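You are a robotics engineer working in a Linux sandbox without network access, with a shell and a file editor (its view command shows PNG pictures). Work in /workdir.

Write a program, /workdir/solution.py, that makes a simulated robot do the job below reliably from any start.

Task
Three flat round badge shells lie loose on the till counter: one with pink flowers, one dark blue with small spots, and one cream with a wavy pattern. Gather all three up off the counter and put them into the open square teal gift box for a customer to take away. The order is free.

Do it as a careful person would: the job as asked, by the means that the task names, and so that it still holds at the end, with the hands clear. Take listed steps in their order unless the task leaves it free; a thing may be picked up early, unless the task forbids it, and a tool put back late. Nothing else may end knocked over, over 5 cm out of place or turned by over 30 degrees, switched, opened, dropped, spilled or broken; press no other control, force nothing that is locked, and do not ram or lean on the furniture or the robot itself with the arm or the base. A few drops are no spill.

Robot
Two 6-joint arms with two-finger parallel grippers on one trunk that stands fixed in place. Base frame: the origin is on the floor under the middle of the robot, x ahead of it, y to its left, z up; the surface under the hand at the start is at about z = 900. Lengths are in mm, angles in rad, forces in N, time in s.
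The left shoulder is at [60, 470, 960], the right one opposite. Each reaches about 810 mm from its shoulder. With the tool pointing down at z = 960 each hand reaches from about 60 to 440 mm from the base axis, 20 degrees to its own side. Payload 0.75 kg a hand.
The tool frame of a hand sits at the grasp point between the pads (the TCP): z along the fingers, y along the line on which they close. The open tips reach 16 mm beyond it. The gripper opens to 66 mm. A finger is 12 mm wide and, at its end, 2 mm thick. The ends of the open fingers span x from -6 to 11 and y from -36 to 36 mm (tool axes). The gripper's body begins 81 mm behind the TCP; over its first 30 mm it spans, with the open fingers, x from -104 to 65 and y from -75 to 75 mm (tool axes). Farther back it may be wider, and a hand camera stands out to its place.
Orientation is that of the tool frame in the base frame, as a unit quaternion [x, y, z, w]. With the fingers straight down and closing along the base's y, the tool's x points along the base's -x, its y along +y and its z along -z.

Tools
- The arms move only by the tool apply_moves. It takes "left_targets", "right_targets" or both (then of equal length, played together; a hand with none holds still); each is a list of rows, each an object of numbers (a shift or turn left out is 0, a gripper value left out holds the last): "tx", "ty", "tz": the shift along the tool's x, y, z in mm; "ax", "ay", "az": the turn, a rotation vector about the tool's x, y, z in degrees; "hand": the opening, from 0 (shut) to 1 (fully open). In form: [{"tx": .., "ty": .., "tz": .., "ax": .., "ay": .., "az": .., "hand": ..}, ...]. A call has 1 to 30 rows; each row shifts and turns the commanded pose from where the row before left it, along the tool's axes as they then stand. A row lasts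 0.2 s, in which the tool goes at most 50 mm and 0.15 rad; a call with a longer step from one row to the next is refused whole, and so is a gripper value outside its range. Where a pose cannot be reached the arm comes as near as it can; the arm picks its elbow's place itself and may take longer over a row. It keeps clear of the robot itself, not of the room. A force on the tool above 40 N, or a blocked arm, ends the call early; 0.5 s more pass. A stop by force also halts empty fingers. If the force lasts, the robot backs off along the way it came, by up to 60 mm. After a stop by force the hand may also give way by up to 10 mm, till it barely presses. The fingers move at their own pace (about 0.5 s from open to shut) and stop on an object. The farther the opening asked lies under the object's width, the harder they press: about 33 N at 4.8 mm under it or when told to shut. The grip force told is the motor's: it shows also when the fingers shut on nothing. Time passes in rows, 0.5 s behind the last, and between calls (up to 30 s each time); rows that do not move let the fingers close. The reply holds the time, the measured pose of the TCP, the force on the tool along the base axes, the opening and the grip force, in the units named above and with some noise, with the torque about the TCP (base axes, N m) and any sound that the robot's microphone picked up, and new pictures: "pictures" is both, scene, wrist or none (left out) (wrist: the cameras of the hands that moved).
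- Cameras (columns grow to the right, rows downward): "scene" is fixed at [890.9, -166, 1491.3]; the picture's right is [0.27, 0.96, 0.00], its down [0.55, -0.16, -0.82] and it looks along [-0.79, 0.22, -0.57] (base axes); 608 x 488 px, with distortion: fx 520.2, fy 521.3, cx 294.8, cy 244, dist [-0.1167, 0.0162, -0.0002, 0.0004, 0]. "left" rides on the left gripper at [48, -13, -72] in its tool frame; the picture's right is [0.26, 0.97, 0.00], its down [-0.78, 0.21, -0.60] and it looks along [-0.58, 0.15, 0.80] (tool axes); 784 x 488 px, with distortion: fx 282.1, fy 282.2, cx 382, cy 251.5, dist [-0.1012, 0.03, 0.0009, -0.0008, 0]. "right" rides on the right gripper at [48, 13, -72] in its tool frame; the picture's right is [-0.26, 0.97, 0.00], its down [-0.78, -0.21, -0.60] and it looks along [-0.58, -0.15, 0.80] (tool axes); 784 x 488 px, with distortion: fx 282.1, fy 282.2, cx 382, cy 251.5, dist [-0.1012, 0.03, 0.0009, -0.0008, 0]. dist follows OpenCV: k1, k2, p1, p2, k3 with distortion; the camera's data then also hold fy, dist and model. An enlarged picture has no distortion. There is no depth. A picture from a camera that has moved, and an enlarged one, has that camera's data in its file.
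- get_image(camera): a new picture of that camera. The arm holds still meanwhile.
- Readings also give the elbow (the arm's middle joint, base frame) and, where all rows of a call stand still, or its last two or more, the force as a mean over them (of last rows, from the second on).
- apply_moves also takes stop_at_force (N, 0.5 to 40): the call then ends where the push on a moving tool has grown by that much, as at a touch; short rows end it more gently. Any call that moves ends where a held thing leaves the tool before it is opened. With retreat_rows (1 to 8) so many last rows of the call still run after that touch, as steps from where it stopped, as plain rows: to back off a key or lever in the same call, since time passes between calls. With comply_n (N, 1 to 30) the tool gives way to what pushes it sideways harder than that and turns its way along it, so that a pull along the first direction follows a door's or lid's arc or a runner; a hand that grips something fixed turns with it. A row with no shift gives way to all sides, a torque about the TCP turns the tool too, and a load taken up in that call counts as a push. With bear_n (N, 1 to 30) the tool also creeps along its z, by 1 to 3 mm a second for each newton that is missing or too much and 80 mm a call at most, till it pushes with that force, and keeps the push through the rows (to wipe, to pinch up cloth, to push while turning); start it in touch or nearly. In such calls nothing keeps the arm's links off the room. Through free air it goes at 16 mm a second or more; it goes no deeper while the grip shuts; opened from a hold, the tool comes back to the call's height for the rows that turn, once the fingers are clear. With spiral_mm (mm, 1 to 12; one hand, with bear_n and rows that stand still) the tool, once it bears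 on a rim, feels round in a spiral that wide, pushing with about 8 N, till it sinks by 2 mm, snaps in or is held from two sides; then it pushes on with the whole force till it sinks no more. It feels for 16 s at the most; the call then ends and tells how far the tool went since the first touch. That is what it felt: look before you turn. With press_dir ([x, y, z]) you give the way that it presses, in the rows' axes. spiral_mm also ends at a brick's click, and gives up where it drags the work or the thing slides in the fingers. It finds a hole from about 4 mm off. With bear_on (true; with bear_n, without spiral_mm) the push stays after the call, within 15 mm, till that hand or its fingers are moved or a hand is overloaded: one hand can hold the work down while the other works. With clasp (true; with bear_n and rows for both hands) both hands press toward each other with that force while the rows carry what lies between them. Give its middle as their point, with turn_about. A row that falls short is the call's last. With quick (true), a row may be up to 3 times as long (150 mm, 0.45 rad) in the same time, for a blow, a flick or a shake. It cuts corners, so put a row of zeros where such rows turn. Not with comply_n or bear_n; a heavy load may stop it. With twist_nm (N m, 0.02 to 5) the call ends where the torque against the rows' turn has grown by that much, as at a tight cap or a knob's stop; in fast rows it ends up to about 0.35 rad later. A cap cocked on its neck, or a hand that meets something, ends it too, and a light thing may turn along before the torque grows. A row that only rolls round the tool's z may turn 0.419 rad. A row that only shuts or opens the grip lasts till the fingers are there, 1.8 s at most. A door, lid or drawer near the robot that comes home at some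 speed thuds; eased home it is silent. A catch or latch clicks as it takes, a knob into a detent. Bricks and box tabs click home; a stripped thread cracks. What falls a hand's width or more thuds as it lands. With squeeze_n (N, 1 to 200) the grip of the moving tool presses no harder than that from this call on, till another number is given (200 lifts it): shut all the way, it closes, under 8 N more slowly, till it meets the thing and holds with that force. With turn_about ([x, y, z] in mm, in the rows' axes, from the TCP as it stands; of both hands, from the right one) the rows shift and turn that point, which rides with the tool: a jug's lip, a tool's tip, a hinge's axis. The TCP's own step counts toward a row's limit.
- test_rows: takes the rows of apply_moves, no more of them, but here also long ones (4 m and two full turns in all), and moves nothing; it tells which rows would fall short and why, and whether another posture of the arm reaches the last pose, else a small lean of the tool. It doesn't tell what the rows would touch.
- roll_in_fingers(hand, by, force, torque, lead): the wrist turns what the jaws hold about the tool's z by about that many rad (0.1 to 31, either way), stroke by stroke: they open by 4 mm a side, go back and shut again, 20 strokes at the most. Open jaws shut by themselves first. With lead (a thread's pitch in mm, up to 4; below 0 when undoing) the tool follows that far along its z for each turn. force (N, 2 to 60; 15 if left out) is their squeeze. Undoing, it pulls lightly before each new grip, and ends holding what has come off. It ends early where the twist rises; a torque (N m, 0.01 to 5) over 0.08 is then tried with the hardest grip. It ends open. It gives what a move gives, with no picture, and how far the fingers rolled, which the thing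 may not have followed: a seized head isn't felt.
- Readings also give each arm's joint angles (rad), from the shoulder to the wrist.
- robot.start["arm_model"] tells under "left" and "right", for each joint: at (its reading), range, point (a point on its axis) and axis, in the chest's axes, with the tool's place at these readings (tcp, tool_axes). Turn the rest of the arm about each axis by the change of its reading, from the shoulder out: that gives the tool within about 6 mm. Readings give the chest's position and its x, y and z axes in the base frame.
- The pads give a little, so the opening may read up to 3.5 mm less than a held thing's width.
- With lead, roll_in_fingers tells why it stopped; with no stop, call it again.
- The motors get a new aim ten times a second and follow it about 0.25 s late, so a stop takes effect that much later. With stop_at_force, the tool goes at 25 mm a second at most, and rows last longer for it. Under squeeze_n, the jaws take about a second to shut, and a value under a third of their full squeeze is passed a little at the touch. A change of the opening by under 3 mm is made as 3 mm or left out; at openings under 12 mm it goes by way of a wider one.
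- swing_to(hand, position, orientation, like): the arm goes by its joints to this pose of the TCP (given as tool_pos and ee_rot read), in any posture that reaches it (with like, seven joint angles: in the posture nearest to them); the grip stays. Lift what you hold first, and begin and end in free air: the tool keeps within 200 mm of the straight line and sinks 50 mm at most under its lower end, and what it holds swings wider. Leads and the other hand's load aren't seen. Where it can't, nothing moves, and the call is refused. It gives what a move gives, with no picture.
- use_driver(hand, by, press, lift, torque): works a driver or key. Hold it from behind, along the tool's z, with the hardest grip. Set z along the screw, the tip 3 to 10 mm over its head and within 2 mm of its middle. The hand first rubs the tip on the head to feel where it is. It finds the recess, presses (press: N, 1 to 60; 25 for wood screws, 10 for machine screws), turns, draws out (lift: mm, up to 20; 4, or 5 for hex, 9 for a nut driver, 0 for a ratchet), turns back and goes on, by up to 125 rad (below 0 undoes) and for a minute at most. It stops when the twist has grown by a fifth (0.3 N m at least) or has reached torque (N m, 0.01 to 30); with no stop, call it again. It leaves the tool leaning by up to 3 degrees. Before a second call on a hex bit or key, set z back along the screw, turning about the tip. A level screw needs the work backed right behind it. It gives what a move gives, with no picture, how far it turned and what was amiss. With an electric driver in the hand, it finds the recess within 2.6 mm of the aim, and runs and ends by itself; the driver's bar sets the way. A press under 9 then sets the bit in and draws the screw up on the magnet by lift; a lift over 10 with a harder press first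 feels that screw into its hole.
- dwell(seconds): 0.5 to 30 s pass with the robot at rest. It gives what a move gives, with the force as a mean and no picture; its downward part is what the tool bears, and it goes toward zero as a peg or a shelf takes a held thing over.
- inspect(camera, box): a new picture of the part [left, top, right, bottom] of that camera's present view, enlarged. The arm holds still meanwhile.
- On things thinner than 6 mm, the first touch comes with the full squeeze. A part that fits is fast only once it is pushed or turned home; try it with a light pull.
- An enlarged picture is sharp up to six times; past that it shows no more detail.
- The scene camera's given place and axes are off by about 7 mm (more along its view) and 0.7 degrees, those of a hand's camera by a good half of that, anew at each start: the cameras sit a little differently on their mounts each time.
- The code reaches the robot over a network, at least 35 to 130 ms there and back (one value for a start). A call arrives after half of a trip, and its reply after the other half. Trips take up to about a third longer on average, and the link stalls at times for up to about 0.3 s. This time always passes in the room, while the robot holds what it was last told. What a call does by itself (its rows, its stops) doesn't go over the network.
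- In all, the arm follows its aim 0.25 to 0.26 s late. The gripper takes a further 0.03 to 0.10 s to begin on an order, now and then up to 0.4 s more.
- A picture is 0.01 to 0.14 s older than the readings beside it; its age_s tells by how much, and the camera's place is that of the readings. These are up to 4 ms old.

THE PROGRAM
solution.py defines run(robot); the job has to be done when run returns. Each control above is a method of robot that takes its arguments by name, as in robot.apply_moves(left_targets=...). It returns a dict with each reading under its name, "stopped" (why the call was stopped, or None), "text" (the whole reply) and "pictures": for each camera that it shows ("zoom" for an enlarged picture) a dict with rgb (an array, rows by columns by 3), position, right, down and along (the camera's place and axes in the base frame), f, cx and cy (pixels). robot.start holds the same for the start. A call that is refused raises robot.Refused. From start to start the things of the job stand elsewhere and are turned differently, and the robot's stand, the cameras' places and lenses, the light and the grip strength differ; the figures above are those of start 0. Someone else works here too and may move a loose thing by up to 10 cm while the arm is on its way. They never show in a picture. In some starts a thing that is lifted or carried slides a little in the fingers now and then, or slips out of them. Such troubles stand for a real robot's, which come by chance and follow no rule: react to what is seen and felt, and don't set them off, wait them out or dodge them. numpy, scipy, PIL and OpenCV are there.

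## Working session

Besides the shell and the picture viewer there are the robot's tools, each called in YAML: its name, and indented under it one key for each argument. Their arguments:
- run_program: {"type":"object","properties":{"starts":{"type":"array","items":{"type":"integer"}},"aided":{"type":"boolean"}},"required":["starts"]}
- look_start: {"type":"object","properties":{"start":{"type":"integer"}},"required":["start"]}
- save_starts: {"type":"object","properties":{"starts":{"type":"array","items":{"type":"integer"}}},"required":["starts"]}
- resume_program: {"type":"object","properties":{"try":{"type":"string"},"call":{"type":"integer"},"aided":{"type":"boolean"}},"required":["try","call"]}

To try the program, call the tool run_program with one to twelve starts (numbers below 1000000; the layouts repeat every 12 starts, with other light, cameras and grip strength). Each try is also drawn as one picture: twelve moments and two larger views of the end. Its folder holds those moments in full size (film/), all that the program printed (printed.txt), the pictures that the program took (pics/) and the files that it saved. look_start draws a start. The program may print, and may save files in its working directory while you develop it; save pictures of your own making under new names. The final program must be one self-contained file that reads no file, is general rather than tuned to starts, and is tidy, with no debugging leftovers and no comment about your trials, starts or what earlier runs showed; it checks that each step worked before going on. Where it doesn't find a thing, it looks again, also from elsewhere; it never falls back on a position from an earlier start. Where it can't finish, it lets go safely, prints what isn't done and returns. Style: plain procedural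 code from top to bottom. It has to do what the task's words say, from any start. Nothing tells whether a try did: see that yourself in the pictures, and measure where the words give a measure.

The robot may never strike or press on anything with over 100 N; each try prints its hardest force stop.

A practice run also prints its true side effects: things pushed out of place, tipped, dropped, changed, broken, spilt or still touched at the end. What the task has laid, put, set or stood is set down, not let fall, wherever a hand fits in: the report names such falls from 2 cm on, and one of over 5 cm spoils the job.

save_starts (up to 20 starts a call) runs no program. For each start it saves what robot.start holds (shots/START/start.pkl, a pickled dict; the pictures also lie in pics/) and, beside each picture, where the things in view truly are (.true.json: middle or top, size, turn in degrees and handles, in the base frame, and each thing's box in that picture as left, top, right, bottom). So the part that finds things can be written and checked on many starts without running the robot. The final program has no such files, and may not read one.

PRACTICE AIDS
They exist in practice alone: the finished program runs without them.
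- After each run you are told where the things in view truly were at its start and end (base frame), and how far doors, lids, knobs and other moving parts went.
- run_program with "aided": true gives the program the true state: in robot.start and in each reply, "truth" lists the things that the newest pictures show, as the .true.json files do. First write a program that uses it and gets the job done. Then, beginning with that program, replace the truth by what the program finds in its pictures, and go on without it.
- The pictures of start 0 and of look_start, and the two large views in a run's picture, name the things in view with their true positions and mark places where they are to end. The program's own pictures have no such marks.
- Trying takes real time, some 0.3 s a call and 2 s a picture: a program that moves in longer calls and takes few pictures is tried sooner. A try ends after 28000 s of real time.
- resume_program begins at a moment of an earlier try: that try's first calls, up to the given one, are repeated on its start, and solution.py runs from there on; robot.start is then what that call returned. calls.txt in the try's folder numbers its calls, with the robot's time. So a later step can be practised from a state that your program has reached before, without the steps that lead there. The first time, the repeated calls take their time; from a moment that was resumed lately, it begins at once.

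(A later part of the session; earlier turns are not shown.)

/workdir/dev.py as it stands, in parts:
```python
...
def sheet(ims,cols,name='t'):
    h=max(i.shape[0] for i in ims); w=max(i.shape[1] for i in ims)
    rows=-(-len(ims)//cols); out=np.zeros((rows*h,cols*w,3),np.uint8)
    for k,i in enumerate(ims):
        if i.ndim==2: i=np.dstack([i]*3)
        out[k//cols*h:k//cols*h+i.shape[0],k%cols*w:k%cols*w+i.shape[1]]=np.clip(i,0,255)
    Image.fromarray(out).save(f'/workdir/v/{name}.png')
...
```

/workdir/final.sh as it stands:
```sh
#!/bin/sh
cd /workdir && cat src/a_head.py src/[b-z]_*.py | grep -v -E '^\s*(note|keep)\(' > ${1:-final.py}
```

```bash
cd /workdir && cp final.py solution.py && cp final.py v/solution_final1.py && cp -r src v/src_final1 && python -c "import solution" && sed -n '/- the job/,$p' solution.py
```

```text
# ---------------------------------------------------------------- the job

def look_from(cell, arm, aim, camera):
    """Take the hand to a high aim, and give the view of this camera from there."""
    withdraw(cell, arm, aim)
    play(cell, arm, [{}], pictures="scene" if camera == "scene" else "wrist")
    return camera_view(cell, camera)


def survey(cell, lookout):
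    """Look over the counter with all three cameras in turn; False if the box doesn't show."""
    lower, higher = sorted((cell[hand] for hand in HANDS), key=lambda arm: arm["aim"][2])
    withdraw(cell, lower, REST[lower["name"]])
    views = [look_from(cell, higher, REST[higher["name"]], "scene")]
    views += [look_from(cell, cell[hand], lookout[hand], hand) for hand in HANDS]
    box_seen = update_places(cell, views)
    cell["spots"] = bare_spots(views, cell["places"])
    return box_seen


def working_views(cell, arm):
    """The views of the scene camera and of this hand's own in the last reply."""
    return [camera_view(cell, "scene"), camera_view(cell, arm["name"])]


def disc_near(cell, view, kind, point, leeway):
    """The middle of the badge that shows within this distance of a point, or None."""
    corners = point[:2] + np.array([[-70], [70]])
    discs = find_discs(view, cell["places"], point[2], corners, RADII[kind])
    return next((disc for disc in discs if np.linalg.norm(disc - point) < leeway), None)


def sight_badge(cell, arm, kind, leeway, widths):
    """Line the hand up with a badge and what is round it; False if they aren't where they were."""
    places, views = cell["places"], working_views(cell, arm)
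    disc = disc_near(cell, views[1], kind, places[kind], leeway)
    if disc is None:
        return False
    correct(cell, views[1], np.r_[places[kind] - disc, 0, 0, 0])
    fits = align(cell, views, [FAR_OFF / 50, FAR_OFF / 2], widths)
    return fits[kind] > GOOD_FIT and fits["box"] > BOX_FIT


def miss_of(cell, arm, aim):
    """How far the fingertips are ahead of an aim, to its side and above it."""
    return (true_aim(cell, arm) - aim)[:3] @ turn("z", aim[3])


def come_down(cell, arm, kind, grip):
    """Set the open fingers down round a badge, looking after every step; False if that fails.

    A step is repeated while the fingers are off the badge's middle, and the last one goes a
    little deeper until the tips are on the counter.
    """
    places, heights = cell["places"], [50, 26, 13, -3]
    for _ in range(9):
        height = heights.pop(0)
        grip = grip_aim(places[kind], *grip[3:])
        if room_at(places, arm, grip) < 0:
            return False
        if not (step_to(cell, arm, raised(arm, grip, height), height < 0)
                and sight_badge(cell, arm, kind, 12, (7, 4, 2))):
            return False
        wanted = backed(grip_aim(places[kind], *grip[3:]), max(height, 0))
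        ahead, aside, above = miss_of(cell, arm, wanted)
        if height == 13 and (abs(aside) > 2 or abs(ahead) > 5):
            heights.insert(0, 13)
        elif height < 0 and (abs(aside) > 4.5 or abs(ahead) > 8 or height == -9 and above > 3.5):
            heights = [13, -3]
        elif -9 < height < 0 and above > 1.5:
            heights = [height - 3]
        if not heights:
            return True
    return False


def let_go(cell, arm):
    """Open the fingers, again if a stop has halted them."""
    for _ in range(3):
        set_fingers(cell, arm, 1.0)
        if opening_of(cell, arm) > FULL_OPENING - 3:
            break
    arm["holds"] = None


def still_holds(cell, arm):
    """Whether a badge is between the fingers; if not, they are opened."""
    if abs(opening_of(cell, arm) - GRIPPED) > 12 or cell["reply"][arm["name"] + "_grip_force"] < 3:
        let_go(cell, arm)
    return arm["holds"] is not None


def pick_up(cell, arm, kind, grip):
    """Grip a badge by its rim and lift it; False if it isn't in the hand after that."""
    if not (travel(cell, arm, raised(arm, grip, HOVER), pictures="both")
            and sight_badge(cell, arm, kind, 20, (12, 7, 4, 2))
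            and come_down(cell, arm, kind, grip)):
        return False
    set_fingers(cell, arm, 0.0)
    arm["holds"] = kind
    del cell["places"][kind]
    if still_holds(cell, arm):
        back_off(cell, arm)
    return still_holds(cell, arm)


def lower_onto(cell, arm, spot, to_box):
    """Bring the held badge down on a spot, looking before every step; False if that fails.

    Below the box's rim the pictures show too little to steer by, and only check the box's place.
    """
    places, box = cell["places"], cell["places"]["box"]
    if not travel(cell, arm, raised(arm, spot, HOVER + 20), pictures="both"):
        return False
    for height in (92, 60, 25, -2):
        views = working_views(cell, arm)
        fits = align(cell, views, [FAR_OFF / 50, FAR_OFF / 3], (12, 7, 4, 2), adopt=height >= 60)
        if fits["box"] <= BOX_FIT:
            update_thing(cell, views, "box", ROUGH_FIT)
            return False
        if to_box:
            spot = np.r_[to_world(places["box"], to_local(box, spot[:3])),
                         spot[3] + places["box"][2] - box[2], spot[4]]
            box = places["box"]
        if not step_to(cell, arm, raised(arm, spot, height), height < 0):
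            return False
    return miss_of(cell, arm, spot)[2] < 15


def release(cell, arm):
    """Let go of the badge and look where it lies; False if it doesn't show there."""
    places, kind = cell["places"], arm["holds"]
    laid = surface_at(cell, true_aim(cell, arm)[:3]) + FACE_HEIGHT * UP
    let_go(cell, arm)
    disc = None
    if back_off(cell, arm, pictures="wrist"):
        disc = disc_near(cell, camera_view(cell, arm["name"]), kind, laid, 25)
    if in_box(places, laid):
        cell["boxed"].append((kind, to_local(places["box"], laid if disc is None else disc)))
    elif disc is not None:
        places[kind] = disc
    return disc is not None


def put_back(cell, arm, grip):
    """Lay the held badge down where it was taken from, by touch alone."""
    withdraw(cell, arm, raised(arm, grip, HOVER))
    low = backed(arm["aim"], COUNTER - 3 - arm["aim"][2])
    follow(cell, arm, line(arm["aim"], low, 10), stop_at_force=25)
    let_go(cell, arm)


def set_down(cell, arm, grip, to_box):
    """Lay the held badge in the box, or where the other hand can take it; False if that fails."""
    for _ in range(4):
        spot = plan_box_spot(cell, arm, grip[4])[1] if to_box else None
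        if spot is None:
            to_box, spot = False, plan_handover(cell, arm, grip[4])[1]
        if spot is None:
            break
        landed = lower_onto(cell, arm, spot, to_box)
        if not still_holds(cell, arm):
            return False
        if landed:
            return release(cell, arm)
        back_off(cell, arm)
    put_back(cell, arm, grip)
    return False


def all_boxed(cell):
    return len(cell["boxed"]) >= len(PRINTS) and not loose(cell["places"])


def gather(cell):
    """Work until a look shows all badges in the box; False if looking again brings nothing more."""
    places, sure, fruitless = cell["places"], False, 0
    for _ in range(MOST_ROUNDS):
        if not sure:
            box_seen = survey(cell, LOOKOUTS[fruitless % len(LOOKOUTS)])
            if box_seen and all_boxed(cell):
                return True
            sure = box_seen and (SHAPES.keys() <= places.keys() or fruitless >= len(LOOKOUTS))
        job = choose_job(cell) if sure else None
        if job is None:
            sure, fruitless = False, fruitless + 1
            if fruitless == 2 * len(LOOKOUTS):
                break
            continue
        kind, arm, grip, to_box = job
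        idle = other_arm(cell, arm)
        done = (withdraw(cell, idle, REST[idle["name"]]) and pick_up(cell, arm, kind, grip)
                and set_down(cell, arm, grip, to_box))
        if not done:
            arm["failed"].append(grip)
        sure, fruitless = done and bool(loose(places)), 0
    return False


def run(robot):
    # All that is known: the places of the things, the badges in the box as (kind, place in the
    # box), and the error of each camera. An arm also has its last aim and its joints' friction.
    cell = dict(robot=robot, reply=robot.start, places={}, boxed=[],
                scene=dict(name="scene", error=np.zeros(6)))
    for hand in HANDS:
        cell[hand] = dict(name=hand, error=np.zeros(6), mount=np.zeros(3), mount_fit=0.0,
                          aim=np.zeros(5), lag=JOINT_LAG.copy(), down=np.zeros(6, bool),
                          holds=None, failed=[])
        settle(cell, cell[hand])
    if gather(cell):
        print("All three badge shells lie in the gift box.")
        return
    for hand in HANDS:
        withdraw(cell, cell[hand], REST[hand])
    print("Not done: only", len(cell["boxed"]), "of the three badge shells are known to be boxed.")
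    print("Seen outside of the gift box:", ", ".join(loose(cell["places"])) or "none")
```

run_program:
  starts: [200,201,202,203,204,205,206,207,208,209,210,211]

```text
start 200: the program ran to its end; ended at 155 s after 62 calls; force stops 0; side effects: none; picture: runs/017_start200/film.png
truly, at the start (base frame, mm): badge blank middle [291.0, 23.0, 903.0], turned -7.0 degrees; open gift box middle [326.0, -140.0, 940.0], turned -154.0 degrees; badge blank middle [410.0, 27.0, 903.0], turned 179.0 degrees; badge blank middle [470.0, 40.0, 903.0], turned -90.0 degrees; paper carrier bag middle [379.0, -320.0, 1016.0]; order card middle [300.0, 260.0, 900.0], turned -90.0 degrees; receipt printer lid middle [545.0, 205.0, 1004.0], turned to -0.0 degrees (shut 0.0, open 95.0); receipt printer middle [493.0, 170.0, 939.0], turned -90.0 degrees; pen middle [520.0, -200.0, 905.0], turned -78.0 degrees; gift card middle [264.0, 420.0, 930.0], turned -90.0 degrees; gift card middle [287.0, 420.0, 930.0], turned -90.0 degrees; gift card holder middle [275.0, 420.0, 911.0], turned -90.0 degrees; card terminal middle [430.0, 420.0, 935.0], turned -90.0 degrees
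truly, at the end (base frame, mm): badge blank middle [359.0, -123.0, 907.0], turned -60.0 degrees; open gift box middle [326.0, -140.0, 940.0], turned -154.0 degrees; badge blank middle [278.0, -117.0, 907.0], turned 69.0 degrees; badge blank middle [306.0, -152.0, 912.0], turned -86.0 degrees; paper carrier bag middle [379.0, -320.0, 1016.0]; order card middle [300.0, 260.0, 900.0], turned -90.0 degrees; receipt printer lid middle [545.0, 205.0, 1004.0], turned to -0.0 degrees (shut 0.0, open 95.0); gift card middle [264.0, 420.0, 930.0], turned -90.0 degrees; gift card middle [287.0, 420.0, 930.0], turned -90.0 degrees; receipt printer middle [493.0, 170.0, 939.0], turned -90.0 degrees; gift card holder middle [275.0, 420.0, 911.0], turned -90.0 degrees; pen middle [520.0, -200.0, 905.0], turned -78.0 degrees; card terminal middle [430.0, 420.0, 935.0], turned -90.0 degrees
truly, parts that move: receipt printer lid turns from 0 (shut) to 95 (open) degrees: -0 at the start, -0 to -0 on the way, -0 at the end; till rolls drawer slides from 0 (shut) to 390 (open) mm: 0 at the start, 0 to 0 on the way, 0 at the end; string drawer slides from 0 (shut) to 390 (open) mm: 0 at the start, 0 to 0 on the way, 0 at the end
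All three badge shells lie in the gift box.

start 201: the program ran to its end; ended at 1019 s after 351 calls; force stops 0; side effects: none; picture: runs/017_start201/film.png
truly, at the start (base frame, mm): badge blank middle [262.0, 178.0, 903.0], turned -88.0 degrees; open gift box middle [339.0, -99.0, 940.0], turned 10.0 degrees; badge blank middle [390.0, 60.0, 903.0], turned -90.0 degrees; badge blank middle [470.0, 40.0, 903.0], turned -90.0 degrees; paper carrier bag middle [380.0, -320.0, 1016.0]; order card middle [300.0, 260.0, 900.0], turned -90.0 degrees; receipt printer lid middle [545.0, 205.0, 1004.0], turned to -0.0 degrees (shut 0.0, open 95.0); receipt printer middle [493.0, 170.0, 939.0], turned -90.0 degrees; gift card middle [264.0, 420.0, 930.0], turned -90.0 degrees; gift card middle [286.0, 420.0, 930.0], turned -90.0 degrees; gift card holder middle [275.0, 420.0, 911.0], turned -90.0 degrees; card terminal middle [430.0, 420.0, 935.0], turned -90.0 degrees; pen middle [520.0, -200.0, 905.0], turned -78.0 degrees
truly, at the end (base frame, mm): badge blank middle [368.0, -94.0, 907.0], turned -150.0 degrees; open gift box middle [338.0, -99.0, 940.0], turned 10.0 degrees; badge blank middle [304.0, -108.0, 907.0], turned -146.0 degrees; badge blank middle [479.0, -58.0, 903.0], turned -92.0 degrees; paper carrier bag middle [380.0, -320.0, 1016.0]; gift card middle [264.0, 420.0, 930.0], turned -90.0 degrees; gift card middle [286.0, 420.0, 930.0], turned -90.0 degrees; gift card holder middle [275.0, 420.0, 911.0], turned -90.0 degrees; order card middle [300.0, 260.0, 900.0], turned -90.0 degrees; card terminal middle [430.0, 420.0, 935.0], turned -90.0 degrees
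truly, parts that move: receipt printer lid turns from 0 (shut) to 95 (open) degrees: -0 at the start, -0 to -0 on the way, -0 at the end; till rolls drawer slides from 0 (shut) to 390 (open) mm: 0 at the start, 0 to 0 on the way, 0 at the end
Not done: only 2 of the three badge shells are known to be boxed.
Seen outside of the gift box: cream

start 202: the program ran to its end; ended at 231 s after 85 calls; force stops 0; side effects: none; picture: runs/017_start202/film.png
truly, at the start (base frame, mm): badge blank middle [355.0, 175.0, 903.0], turned 17.0 degrees; open gift box middle [358.0, -78.0, 940.0], turned 98.0 degrees; badge blank middle [440.0, 110.0, 903.0], turned -90.0 degrees; badge blank middle [520.0, 90.0, 903.0], turned -90.0 degrees; paper carrier bag middle [430.0, -270.0, 1016.0]; order card middle [350.0, 310.0, 900.0], turned -90.0 degrees; receipt printer lid middle [595.0, 255.0, 1004.0], turned to -0.0 degrees (shut 0.0, open 95.0); gift card middle [314.0, 470.0, 930.0], turned -90.0 degrees; gift card middle [336.0, 470.0, 930.0], turned -90.0 degrees; gift card holder middle [325.0, 470.0, 911.0], turned -90.0 degrees; receipt printer middle [543.0, 220.0, 939.0], turned -90.0 degrees
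truly, at the end (base frame, mm): badge blank middle [393.0, -72.0, 907.0], turned -47.0 degrees; open gift box middle [357.0, -76.0, 940.0], turned 98.0 degrees; badge blank middle [350.0, -44.0, 911.0], turned -128.0 degrees; badge blank middle [359.0, -118.0, 907.0], turned -112.0 degrees; paper carrier bag middle [430.0, -270.0, 1016.0]; order card middle [350.0, 310.0, 900.0], turned -90.0 degrees; receipt printer lid middle [595.0, 255.0, 1004.0], turned to -0.0 degrees (shut 0.0, open 95.0); gift card middle [314.0, 470.0, 930.0], turned -90.0 degrees; gift card middle [336.0, 470.0, 930.0], turned -90.0 degrees; gift card holder middle [325.0, 470.0, 911.0], turned -90.0 degrees; pen middle [570.0, -150.0, 905.0], turned -78.0 degrees; receipt printer middle [543.0, 220.0, 939.0], turned -90.0 degrees
truly, parts that move: receipt printer lid turns from 0 (shut) to 95 (open) degrees: -0 at the start, -0 to -0 on the way, -0 at the end; till rolls drawer slides from 0 (shut) to 390 (open) mm: 0 at the start, 0 to 0 on the way, 0 at the end; string drawer slides from 0 (shut) to 390 (open) mm: 0 at the start, 0 to 0 on the way, 0 at the end
All three badge shells lie in the gift box.

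start 203: the program ran to its end; ended at 169 s after 68 calls; force stops 0; side effects: none; picture: runs/017_start203/film.png
truly, at the start (base frame, mm): badge blank middle [298.0, 49.0, 903.0], turned 115.0 degrees; open gift box middle [314.0, -200.0, 940.0], turned 179.0 degrees; badge blank middle [390.0, 10.0, 903.0], turned -90.0 degrees; badge blank middle [470.0, -10.0, 903.0], turned -90.0 degrees; till cash key middle [350.0, 650.0, 1046.0], slid to -0.0 (shut 0.0, open 5.0); paper carrier bag middle [378.0, -369.0, 1016.0]; gift card middle [287.0, 370.0, 930.0], turned -90.0 degrees; gift card middle [264.0, 370.0, 930.0], turned -90.0 degrees; till no sale key middle [445.0, 650.0, 1046.0], slid to -0.0 (shut 0.0, open 5.0); gift card holder middle [275.0, 370.0, 911.0], turned -90.0 degrees; till card key middle [350.0, 720.0, 1046.0], slid to -0.0 (shut 0.0, open 5.0); card terminal middle [430.0, 370.0, 935.0], turned -90.0 degrees; till void key middle [445.0, 720.0, 1046.0], slid to -0.0 (shut 0.0, open 5.0); pen middle [520.0, -250.0, 905.0], turned -78.0 degrees; till three key middle [373.0, 797.0, 1046.0], slid to -0.0 (shut 0.0, open 5.0); till six key middle [409.0, 797.0, 1046.0], slid to -0.0 (shut 0.0, open 5.0)
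truly, at the end (base frame, mm): badge blank middle [349.0, -201.0, 912.0], turned 48.0 degrees; open gift box middle [314.0, -200.0, 940.0], turned 179.0 degrees; badge blank middle [318.0, -166.0, 907.0], turned -54.0 degrees; badge blank middle [281.0, -199.0, 911.0], turned -115.0 degrees; order card middle [300.0, 210.0, 900.0], turned -90.0 degrees; paper carrier bag middle [378.0, -369.0, 1016.0]; receipt printer lid middle [545.0, 155.0, 1004.0], turned to -0.0 degrees (shut 0.0, open 95.0); gift card middle [264.0, 370.0, 930.0], turned -90.0 degrees; gift card middle [287.0, 370.0, 930.0], turned -90.0 degrees; gift card holder middle [275.0, 370.0, 911.0], turned -90.0 degrees; receipt printer middle [493.0, 120.0, 939.0], turned -90.0 degrees; card terminal middle [430.0, 370.0, 935.0], turned -90.0 degrees; pen middle [520.0, -250.0, 905.0], turned -78.0 degrees
truly, parts that move: till cash key slides from 0 (shut) to 5 (open) mm: -0 at the start, -0 to -0 on the way, -0 at the end; till no sale key slides from 0 (shut) to 5 (open) mm: -0 at the start, -0 to -0 on the way, -0 at the end; till card key slides from 0 (shut) to 5 (open) mm: -0 at the start, -0 to -0 on the way, -0 at the end; till void key slides from 0 (shut) to 5 (open) mm: -0 at the start, -0 to -0 on the way, -0 at the end; till three key slides from 0 (shut) to 5 (open) mm: -0 at the start, -0 to -0 on the way, -0 at the end; till six key slides from 0 (shut) to 5 (open) mm: -0 at the start, -0 to -0 on the way, -0 at the end; till rolls drawer slides from 0 (shut) to 390 (open) mm: 0 at the start, 0 to 0 on the way, 0 at the end; receipt printer lid turns from 0 (shut) to 95 (open) degrees: -0 at the start, -0 to -0 on the way, -0 at the end
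All three badge shells lie in the gift box.

start 204: the program ran to its end; ended at 155 s after 60 calls; force stops 0; side effects: none; picture: runs/017_start204/film.png
truly, at the start (base frame, mm): badge blank middle [287.0, 71.0, 903.0], turned 157.0 degrees; open gift box middle [325.0, -92.0, 940.0], turned 11.0 degrees; badge blank middle [390.0, 60.0, 903.0], turned -90.0 degrees; badge blank middle [470.0, 40.0, 903.0], turned -90.0 degrees; paper carrier bag middle [380.0, -320.0, 1016.0]; order card middle [300.0, 260.0, 900.0], turned -90.0 degrees; receipt printer lid middle [545.0, 205.0, 1004.0], turned to -0.0 degrees (shut 0.0, open 95.0); pen middle [520.0, -200.0, 905.0], turned -78.0 degrees; gift card middle [264.0, 420.0, 930.0], turned -90.0 degrees; gift card middle [287.0, 420.0, 930.0], turned -90.0 degrees; receipt printer middle [493.0, 170.0, 939.0], turned -90.0 degrees; gift card holder middle [275.0, 420.0, 911.0], turned -90.0 degrees; card terminal middle [430.0, 420.0, 935.0], turned -90.0 degrees
truly, at the end (base frame, mm): badge blank middle [361.0, -86.0, 907.0], turned 103.0 degrees; open gift box middle [325.0, -92.0, 940.0], turned 11.0 degrees; badge blank middle [318.0, -63.0, 911.0], turned -101.0 degrees; badge blank middle [331.0, -139.0, 907.0], turned -71.0 degrees; paper carrier bag middle [380.0, -320.0, 1016.0]; order card middle [300.0, 260.0, 900.0], turned -90.0 degrees; receipt printer lid middle [544.0, 205.0, 1004.0], turned to -0.0 degrees (shut 0.0, open 95.0); gift card middle [264.0, 420.0, 930.0], turned -90.0 degrees; gift card middle [287.0, 420.0, 930.0], turned -90.0 degrees; receipt printer middle [493.0, 170.0, 939.0], turned -90.0 degrees; gift card holder middle [275.0, 420.0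, 911.0], turned -90.0 degrees; pen middle [520.0, -200.0, 905.0], turned -78.0 degrees; card terminal middle [430.0, 420.0, 935.0], turned -90.0 degrees
truly, parts that move: receipt printer lid turns from 0 (shut) to 95 (open) degrees: -0 at the start, -0 to -0 on the way, -0 at the end; till rolls drawer slides from 0 (shut) to 390 (open) mm: 0 at the start, 0 to 0 on the way, 0 at the end; string drawer slides from 0 (shut) to 390 (open) mm: 0 at the start, 0 to 0 on the way, 0 at the end
All three badge shells lie in the gift box.

start 205: the program ran to its end; ended at 221 s after 84 calls; force stops 0; side effects: none; picture: runs/017_start205/film.png
truly, at the start (base frame, mm): badge blank middle [315.0, 184.0, 904.0], turned 0.0 degrees; open gift box middle [348.0, -162.0, 940.0], turned 87.0 degrees; badge blank middle [390.0, 60.0, 903.0], turned -90.0 degrees; badge blank middle [470.0, 40.0, 903.0], turned -90.0 degrees; paper carrier bag middle [380.0, -320.0, 1016.0]; order card middle [300.0, 260.0, 900.0], turned -90.0 degrees; receipt printer lid middle [545.0, 205.0, 1004.0], turned to -0.0 degrees (shut 0.0, open 95.0); receipt printer middle [493.0, 170.0, 939.0], turned -90.0 degrees; gift card middle [264.0, 420.0, 930.0], turned -90.0 degrees; gift card middle [286.0, 420.0, 930.0], turned -90.0 degrees; gift card holder middle [275.0, 420.0, 911.0], turned -90.0 degrees; card terminal middle [430.0, 420.0, 935.0], turned -90.0 degrees; pen middle [520.0, -200.0, 905.0], turned -78.0 degrees
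truly, at the end (base frame, mm): badge blank middle [319.0, -160.0, 912.0], turned -100.0 degrees; open gift box middle [348.0, -162.0, 940.0], turned 87.0 degrees; badge blank middle [350.0, -131.0, 907.0], turned -61.0 degrees; badge blank middle [383.0, -166.0, 912.0], turned -116.0 degrees; paper carrier bag middle [380.0, -320.0, 1016.0]; order card middle [299.0, 257.0, 900.0], turned -90.0 degrees; receipt printer lid middle [545.0, 205.0, 1004.0], turned to -0.0 degrees (shut 0.0, open 95.0); gift card middle [264.0, 420.0, 930.0], turned -90.0 degrees; gift card middle [286.0, 420.0, 930.0], turned -90.0 degrees; pen middle [520.0, -200.0, 905.0], turned -78.0 degrees; receipt printer middle [493.0, 170.0, 939.0], turned -90.0 degrees; gift card holder middle [275.0, 420.0, 911.0], turned -90.0 degrees; card terminal middle [430.0, 420.0, 935.0], turned -90.0 degrees
truly, parts that move: receipt printer lid turns from 0 (shut) to 95 (open) degrees: -0 at the start, -0 to -0 on the way, -0 at the end; till rolls drawer slides from 0 (shut) to 390 (open) mm: 0 at the start, 0 to 0 on the way, 0 at the end; string drawer slides from 0 (shut) to 390 (open) mm: 0 at the start, 0 to 0 on the way, 0 at the end
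All three badge shells lie in the gift box.

start 206: the program ran to its end; ended at 210 s after 81 calls; force stops 0; side effects: none; picture: runs/017_start206/film.png
truly, at the start (base frame, mm): badge blank middle [302.0, 124.0, 903.0], turned 176.0 degrees; open gift box middle [353.0, -146.0, 940.0], turned -171.0 degrees; badge blank middle [390.0, 60.0, 903.0], turned -90.0 degrees; badge blank middle [472.0, -1.0, 903.0], turned 168.0 degrees; paper carrier bag middle [380.0, -320.0, 1016.0]; order card middle [300.0, 260.0, 900.0], turned -90.0 degrees; receipt printer lid middle [545.0, 205.0, 1004.0], turned to -0.0 degrees (shut 0.0, open 95.0); receipt printer middle [493.0, 170.0, 939.0], turned -90.0 degrees; pen middle [520.0, -200.0, 905.0], turned -78.0 degrees; gift card middle [264.0, 420.0, 930.0], turned -90.0 degrees; gift card middle [287.0, 420.0, 930.0], turned -90.0 degrees; gift card holder middle [275.0, 420.0, 911.0], turned -90.0 degrees; card terminal middle [430.0, 420.0, 935.0], turned -90.0 degrees
truly, at the end (base frame, mm): badge blank middle [392.0, -156.0, 907.0], turned 120.0 degrees; open gift box middle [353.0, -147.0, 940.0], turned -171.0 degrees; badge blank middle [350.0, -114.0, 907.0], turned -49.0 degrees; badge blank middle [320.0, -152.0, 912.0], turned 124.0 degrees; paper carrier bag middle [380.0, -320.0, 1016.0]; order card middle [300.0, 260.0, 900.0], turned -90.0 degrees; receipt printer lid middle [545.0, 205.0, 1004.0], turned to -0.0 degrees (shut 0.0, open 95.0); gift card middle [264.0, 420.0, 930.0], turned -90.0 degrees; gift card middle [287.0, 420.0, 930.0], turned -90.0 degrees; receipt printer middle [493.0, 170.0, 939.0], turned -90.0 degrees; gift card holder middle [275.0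, 420.0, 911.0], turned -90.0 degrees; pen middle [520.0, -200.0, 905.0], turned -78.0 degrees; card terminal middle [430.0, 420.0, 935.0], turned -90.0 degrees
truly, parts that move: receipt printer lid turns from 0 (shut) to 95 (open) degrees: -0 at the start, -0 to -0 on the way, -0 at the end; till rolls drawer slides from 0 (shut) to 390 (open) mm: 0 at the start, 0 to 0 on the way, 0 at the end; string drawer slides from 0 (shut) to 390 (open) mm: 0 at the start, 0 to 0 on the way, 0 at the end
All three badge shells lie in the gift box.

start 207: the program ran to its end; ended at 139 s after 58 calls; force stops 0; side effects: none; picture: runs/017_start207/film.png
truly, at the start (base frame, mm): badge blank middle [327.0, 61.0, 903.0], turned -43.0 degrees; open gift box middle [395.0, -184.0, 940.0], turned -138.0 degrees; badge blank middle [440.0, 10.0, 903.0], turned -90.0 degrees; badge blank middle [520.0, -10.0, 903.0], turned -90.0 degrees; till cash key middle [400.0, 650.0, 1046.0], slid to -0.0 (shut 0.0, open 5.0); gift card middle [314.0, 370.0, 930.0], turned -90.0 degrees; gift card middle [337.0, 370.0, 930.0], turned -90.0 degrees; gift card holder middle [325.0, 370.0, 911.0], turned -90.0 degrees; till no sale key middle [495.0, 650.0, 1046.0], slid to -0.0 (shut 0.0, open 5.0); till card key middle [400.0, 720.0, 1046.0], slid to -0.0 (shut 0.0, open 5.0); card terminal middle [480.0, 370.0, 935.0], turned -90.0 degrees; paper carrier bag middle [430.0, -370.0, 1016.0]; till void key middle [495.0, 720.0, 1046.0], slid to -0.0 (shut 0.0, open 5.0); order card middle [350.0, 210.0, 900.0], turned -90.0 degrees; till add key middle [387.0, 814.0, 1046.0], slid to -0.0 (shut 0.0, open 5.0); till cash drawer middle [422.0, 750.0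, 938.0], slid to 0.0 (shut 0.0, open 260.0)
truly, at the end (base frame, mm): badge blank middle [425.0, -154.0, 907.0], turned -64.0 degrees; open gift box middle [395.0, -183.0, 940.0], turned -138.0 degrees; badge blank middle [369.0, -210.0, 907.0], turned -93.0 degrees; badge blank middle [415.0, -168.0, 914.0], turned -93.0 degrees; order card middle [350.0, 210.0, 900.0], turned -90.0 degrees; gift card middle [314.0, 370.0, 930.0], turned -90.0 degrees; gift card middle [337.0, 370.0, 930.0], turned -90.0 degrees; paper carrier bag middle [430.0, -370.0, 1016.0]; gift card holder middle [325.0, 370.0, 911.0], turned -90.0 degrees; receipt printer lid middle [595.0, 155.0, 1004.0], turned to -0.0 degrees (shut 0.0, open 95.0); card terminal middle [480.0, 370.0, 935.0], turned -90.0 degrees; receipt printer middle [543.0, 120.0, 939.0], turned -90.0 degrees
truly, parts that move: till cash key slides from 0 (shut) to 5 (open) mm: -0 at the start, -0 to -0 on the way, -0 at the end; till no sale key slides from 0 (shut) to 5 (open) mm: -0 at the start, -0 to -0 on the way, -0 at the end; till card key slides from 0 (shut) to 5 (open) mm: -0 at the start, -0 to -0 on the way, -0 at the end; till void key slides from 0 (shut) to 5 (open) mm: -0 at the start, -0 to -0 on the way, -0 at the end; till add key slides from 0 (shut) to 5 (open) mm: -0 at the start, -0 to -0 on the way, -0 at the end; till cash drawer slides from 0 (shut) to 260 (open) mm: 0 at the start, 0 to 0 on the way, 0 at the end; receipt printer lid turns from 0 (shut) to 95 (open) degrees: -0 at the start, -0 to -0 on the way, -0 at the end; till rolls drawer slides from 0 (shut) to 390 (open) mm: 0 at the start, 0 to 0 on the way, 0 at the end
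All three badge shells lie in the gift box.

start 208: the program ran to its end; ended at 168 s after 68 calls; force stops 0; side effects: none; picture: runs/017_start208/film.png
truly, at the start (base frame, mm): badge blank middle [267.0, 74.0, 903.0], turned 164.0 degrees; open gift box middle [323.0, -131.0, 940.0], turned -24.0 degrees; badge blank middle [390.0, 60.0, 903.0], turned -90.0 degrees; badge blank middle [470.0, 40.0, 903.0], turned -90.0 degrees; paper carrier bag middle [380.0, -320.0, 1016.0]; order card middle [300.0, 260.0, 900.0], turned -90.0 degrees; receipt printer lid middle [545.0, 205.0, 1004.0], turned to -0.0 degrees (shut 0.0, open 95.0); receipt printer middle [493.0, 170.0, 939.0], turned -90.0 degrees; gift card middle [286.0, 420.0, 930.0], turned -90.0 degrees; gift card middle [264.0, 420.0, 930.0], turned -90.0 degrees; gift card holder middle [275.0, 420.0, 911.0], turned -90.0 degrees; card terminal middle [430.0, 420.0, 935.0], turned -90.0 degrees; pen middle [520.0, -200.0, 905.0], turned -78.0 degrees
truly, at the end (base frame, mm): badge blank middle [350.0, -143.0, 911.0], turned 72.0 degrees; open gift box middle [323.0, -131.0, 940.0], turned -24.0 degrees; badge blank middle [334.0, -95.0, 907.0], turned -82.0 degrees; badge blank middle [306.0, -166.0, 913.0], turned -46.0 degrees; paper carrier bag middle [380.0, -320.0, 1016.0]; order card middle [300.0, 260.0, 900.0], turned -90.0 degrees; receipt printer lid middle [545.0, 205.0, 1004.0], turned to -0.0 degrees (shut 0.0, open 95.0); gift card middle [264.0, 420.0, 930.0], turned -90.0 degrees; gift card middle [286.0, 420.0, 930.0], turned -90.0 degrees; receipt printer middle [493.0, 170.0, 939.0], turned -90.0 degrees; gift card holder middle [275.0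, 420.0, 911.0], turned -90.0 degrees; pen middle [520.0, -200.0, 905.0], turned -78.0 degrees; card terminal middle [430.0, 420.0, 935.0], turned -90.0 degrees
truly, parts that move: receipt printer lid turns from 0 (shut) to 95 (open) degrees: -0 at the start, -0 to -0 on the way, -0 at the end; till rolls drawer slides from 0 (shut) to 390 (open) mm: 0 at the start, 0 to 0 on the way, 0 at the end; string drawer slides from 0 (shut) to 390 (open) mm: 0 at the start, 0 to 0 on the way, 0 at the end
All three badge shells lie in the gift box.

start 209: the program ran to its end; ended at 192 s after 74 calls; force stops 0; side effects: none; picture: runs/017_start209/film.png
truly, at the start (base frame, mm): badge blank middle [336.0, -12.0, 903.0], turned -54.0 degrees; open gift box middle [368.0, -165.0, 940.0], turned 4.0 degrees; badge blank middle [302.0, 174.0, 903.0], turned -95.0 degrees; badge blank middle [477.0, 15.0, 903.0], turned -138.0 degrees; paper carrier bag middle [380.0, -320.0, 1016.0]; order card middle [300.0, 260.0, 900.0], turned -90.0 degrees; receipt printer lid middle [545.0, 205.0, 1004.0], turned to -0.0 degrees (shut 0.0, open 95.0); pen middle [520.0, -200.0, 905.0], turned -78.0 degrees; gift card middle [264.0, 420.0, 930.0], turned -90.0 degrees; gift card middle [287.0, 420.0, 930.0], turned -90.0 degrees; receipt printer middle [493.0, 170.0, 939.0], turned -90.0 degrees; gift card holder middle [275.0, 420.0, 911.0], turned -90.0 degrees; card terminal middle [430.0, 420.0, 935.0], turned -90.0 degrees
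truly, at the end (base frame, mm): badge blank middle [362.0, -127.0, 907.0], turned -19.0 degrees; open gift box middle [366.0, -165.0, 940.0], turned 4.0 degrees; badge blank middle [369.0, -161.0, 914.0], turned -73.0 degrees; badge blank middle [402.0, -165.0, 915.0], turned -140.0 degrees; paper carrier bag middle [380.0, -320.0, 1016.0]; order card middle [300.0, 260.0, 900.0], turned -90.0 degrees; receipt printer lid middle [545.0, 205.0, 1004.0], turned to -0.0 degrees (shut 0.0, open 95.0); gift card middle [264.0, 420.0, 930.0], turned -90.0 degrees; gift card middle [287.0, 420.0, 930.0], turned -90.0 degrees; receipt printer middle [493.0, 170.0, 939.0], turned -90.0 degrees; gift card holder middle [275.0, 420.0, 911.0], turned -90.0 degrees; pen middle [520.0, -200.0, 905.0], turned -78.0 degrees; card terminal middle [430.0, 420.0, 935.0], turned -90.0 degrees
truly, parts that move: receipt printer lid turns from 0 (shut) to 95 (open) degrees: -0 at the start, -0 to -0 on the way, -0 at the end; till rolls drawer slides from 0 (shut) to 390 (open) mm: 0 at the start, 0 to 0 on the way, 0 at the end; string drawer slides from 0 (shut) to 390 (open) mm: 0 at the start, 0 to 0 on the way, 0 at the end
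All three badge shells lie in the gift box.

start 210: the program ran to its end; ended at 221 s after 87 calls; force stops 1, the hardest at 40 N; side effects: none; picture: runs/017_start210/film.png
truly, at the start (base frame, mm): badge blank middle [352.0, -15.0, 903.0], turned 8.0 degrees; open gift box middle [299.0, -154.0, 940.0], turned -94.0 degrees; badge blank middle [390.0, 60.0, 903.0], turned -90.0 degrees; badge blank middle [473.0, -52.0, 903.0], turned 110.0 degrees; gift card middle [287.0, 420.0, 930.0], turned -90.0 degrees; gift card middle [264.0, 420.0, 930.0], turned -90.0 degrees; gift card holder middle [275.0, 420.0, 911.0], turned -90.0 degrees; till cash key middle [350.0, 700.0, 1046.0], slid to -0.0 (shut 0.0, open 5.0); paper carrier bag middle [380.0, -320.0, 1016.0]; card terminal middle [430.0, 420.0, 935.0], turned -90.0 degrees; till no sale key middle [445.0, 700.0, 1046.0], slid to -0.0 (shut 0.0, open 5.0); till card key middle [350.0, 770.0, 1046.0], slid to -0.0 (shut 0.0, open 5.0); order card middle [300.0, 260.0, 900.0], turned -90.0 degrees; till void key middle [445.0, 770.0, 1046.0], slid to -0.0 (shut 0.0, open 5.0); pen middle [520.0, -200.0, 905.0], turned -78.0 degrees; receipt printer lid middle [545.0, 205.0, 1004.0], turned to -0.0 degrees (shut 0.0, open 95.0)
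truly, at the end (base frame, mm): badge blank middle [296.0, -187.0, 911.0], turned -22.0 degrees; open gift box middle [299.0, -154.0, 940.0], turned -94.0 degrees; badge blank middle [298.0, -117.0, 907.0], turned -58.0 degrees; badge blank middle [337.0, -160.0, 907.0], turned 96.0 degrees; paper carrier bag middle [380.0, -320.0, 1016.0]; order card middle [300.0, 260.0, 900.0], turned -90.0 degrees; receipt printer lid middle [545.0, 205.0, 1004.0], turned to -0.0 degrees (shut 0.0, open 95.0); gift card middle [264.0, 420.0, 930.0], turned -90.0 degrees; gift card middle [287.0, 420.0, 930.0], turned -90.0 degrees; receipt printer middle [493.0, 170.0, 939.0], turned -90.0 degrees; gift card holder middle [275.0, 420.0, 911.0], turned -90.0 degrees; pen middle [520.0, -200.0, 905.0], turned -78.0 degrees; card terminal middle [430.0, 420.0, 935.0], turned -90.0 degrees
truly, parts that move: till cash key slides from 0 (shut) to 5 (open) mm: -0 at the start, -0 to -0 on the way, -0 at the end; till no sale key slides from 0 (shut) to 5 (open) mm: -0 at the start, -0 to -0 on the way, -0 at the end; till card key slides from 0 (shut) to 5 (open) mm: -0 at the start, -0 to -0 on the way, -0 at the end; till void key slides from 0 (shut) to 5 (open) mm: -0 at the start, -0 to -0 on the way, -0 at the end; receipt printer lid turns from 0 (shut) to 95 (open) degrees: -0 at the start, -0 to -0 on the way, -0 at the end; till rolls drawer slides from 0 (shut) to 390 (open) mm: 0 at the start, 0 to 0 on the way, 0 at the end; string drawer slides from 0 (shut) to 390 (open) mm: 0 at the start, 0 to 0 on the way, 0 at the end
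All three badge shells lie in the gift box.

start 211: the program ran to its end; ended at 143 s after 60 calls; force stops 0; side effects: none; picture: runs/017_start211/film.png
truly, at the start (base frame, mm): badge blank middle [265.0, 136.0, 903.0], turned 126.0 degrees; open gift box middle [343.0, -135.0, 940.0], turned 2.0 degrees; badge blank middle [393.0, 24.0, 903.0], turned -78.0 degrees; badge blank middle [470.0, 40.0, 903.0], turned -90.0 degrees; paper carrier bag middle [380.0, -320.0, 1016.0]; order card middle [300.0, 260.0, 900.0], turned -90.0 degrees; receipt printer lid middle [545.0, 205.0, 1004.0], turned to -0.0 degrees (shut 0.0, open 95.0); receipt printer middle [493.0, 170.0, 939.0], turned -90.0 degrees; gift card middle [264.0, 420.0, 930.0], turned -90.0 degrees; gift card middle [286.0, 420.0, 930.0], turned -90.0 degrees; gift card holder middle [275.0, 420.0, 911.0], turned -90.0 degrees; card terminal middle [430.0, 420.0, 935.0], turned -90.0 degrees; pen middle [520.0, -200.0, 905.0], turned -78.0 degrees
truly, at the end (base frame, mm): badge blank middle [343.0, -99.0, 907.0], turned 150.0 degrees; open gift box middle [343.0, -135.0, 940.0], turned 2.0 degrees; badge blank middle [373.0, -132.0, 912.0], turned -132.0 degrees; badge blank middle [308.0, -138.0, 911.0], turned -123.0 degrees; paper carrier bag middle [380.0, -320.0, 1016.0]; order card middle [300.0, 260.0, 900.0], turned -90.0 degrees; receipt printer lid middle [545.0, 205.0, 1004.0], turned to -0.0 degrees (shut 0.0, open 95.0); gift card middle [264.0, 420.0, 930.0], turned -90.0 degrees; gift card middle [286.0, 420.0, 930.0], turned -90.0 degrees; receipt printer middle [493.0, 170.0, 939.0], turned -90.0 degrees; gift card holder middle [275.0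, 420.0, 911.0], turned -90.0 degrees; pen middle [520.0, -200.0, 905.0], turned -78.0 degrees; card terminal middle [430.0, 420.0, 935.0], turned -90.0 degrees
truly, parts that move: receipt printer lid turns from 0 (shut) to 95 (open) degrees: -0 at the start, -0 to -0 on the way, -0 at the end; till rolls drawer slides from 0 (shut) to 390 (open) mm: 0 at the start, 0 to 0 on the way, 0 at the end; string drawer slides from 0 (shut) to 390 (open) mm: 0 at the start, 0 to 0 on the way, 0 at the end
All three badge shells lie in the gift box.
```

```bash
cd /workdir && sed -n 36,90p runs/017_start201/calls.txt | tr '\n' ';' | sed 's/ s apply_moves//g'; echo; ls runs/017_start201/pics | grep png | sed -n 44,110p | tr '\n' ' '
```

```text
36 102.8;37 104.8;38 106.0;39 108.5;40 113.5;41 118.4;42 121.1;43 123.2;44 125.0;45 126.9;46 128.8;47 131.1;48 134.8;49 136.8;50 138.7;51 140.7;52 142.6;53 144.7;54 147.0;55 154.0;56 159.0;57 161.4;58 163.9;59 168.7;60 169.4;61 172.2;62 172.9;63 176.0;64 176.7;65 184.1;66 187.8;67 190.2;68 192.1;69 194.7;70 201.1;71 201.9;72 204.9;73 205.6;74 208.6;75 209.4;76 217.2;77 220.8;78 223.2;79 225.1;80 227.5;81 233.9;82 234.7;83 237.5;84 238.2;85 241.3;86 242.1;87 249.3;88 253.0;89 255.4;90 257.3;
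041_left.png 041_scene.png 042_left.png 042_scene.png 044_left.png 047_right.png 047_scene.png 048_right.png 048_scene.png 049_right.png 049_scene.png 050_right.png 050_scene.png 051_right.png 051_scene.png 054_right.png 054_scene.png 055_right.png 055_scene.png 056_right.png 056_scene.png 057_right.png 057_scene.png 058_right.png 058_scene.png 060_right.png 063_left.png 063_scene.png 064_left.png 064_scene.png 067_scene.png 069_left.png 071_right.png 074_right.png 074_scene.png 075_right.png 075_scene.png 076_right.png 076_scene.png 079_scene.png 081_left.png 083_right.png 086_right.png 086_scene.png 087_right.png 087_scene.png 088_right.png 088_scene.png 091_scene.png 093_left.png 095_right.png 098_right.png 098_scene.png 099_right.png 099_scene.png 100_right.png 100_scene.png 103_scene.png 105_left.png 107_right.png 111_scene.png 113_left.png 115_right.png 118_right.png 118_scene.png 120_scene.png 122_left.png 
```

View /workdir/runs/017_start201/film.png

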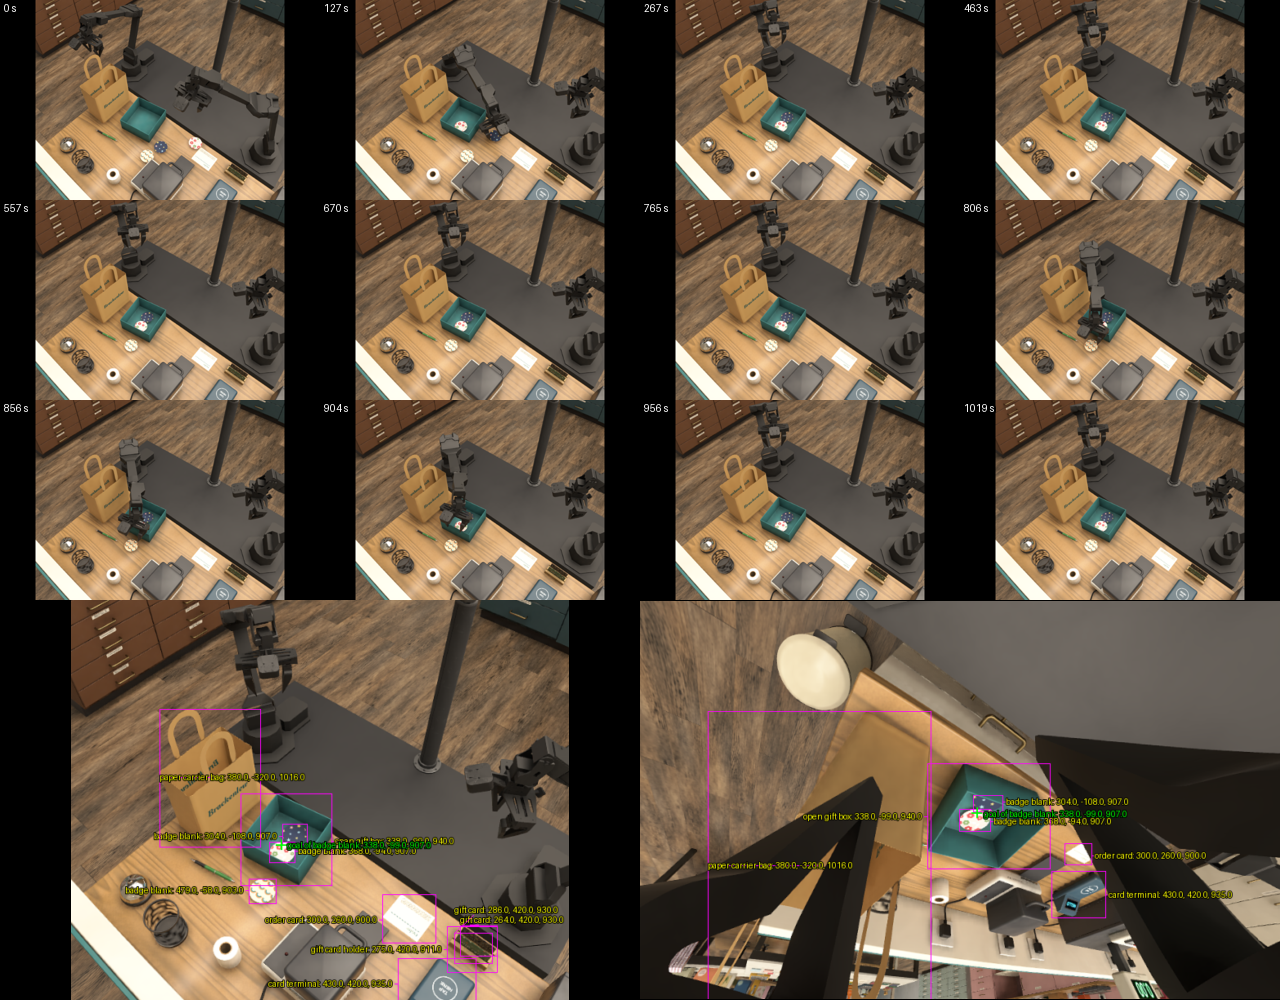

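```bash
cd /workdir && python -c "
from dev import *
d='runs/017_start201/pics/'
def L(n,w=520):
    im=Image.open(d+n+'.png').convert('RGB'); return np.array(im.resize((w,im.height*w//im.width),Image.LANCZOS))[:330]
sheet([L('%03d_right'%k) for k in (74,75,76,86,87,88)]+[np.array(Image.open(d+'%03d_scene.png'%k).convert('RGB').crop((60,100,450,348)).resize((520,330))) for k in (74,76,88)],3)"; ls runs/017_start201/pics | grep png | sed -n '110,$p' | sed 's/.png//; s/_scene/s/; s/_left/l/; s/_right/r/' | tr '\n' ' '
```

```text
122l 124r 128s 130l 132r 134r 134s 136s 138l 140r 143s 145l 147r 149r 149s 151s 153l 155r 158s 160l 162r 164r 164s 166s 168l 170r 173s 175l 177r 179r 179s 181s 183l 185r 188s 190l 192r 194r 194s 195r 195s 196r 196s 199s 201l 203r 206s 208l 210r 212r 212s 214s 216l 218r 221s 223l 225r 227r 227s 229s 231l 233r 236s 238l 240r 242r 242s 244s 246l 248r 251s 253l 255r 257r 257s 259s 261l 263r 266s 268l 270r 272r 272s 273r 273s 274r 274s 277s 279l 281r 284s 286l 288r 290r 290s 291r 291s 292r 292s 295s 297l 299r 302s 304l 306r 308r 308s 309r 309s 310r 310s 313s 315l 317r 320s 322l 324r 326r 326s 328s 330l 332r 335s 337l 339r 341r 341s 343s 345l 347r 350s 352l 354r 356r 356s 358s 360l 362r 
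```

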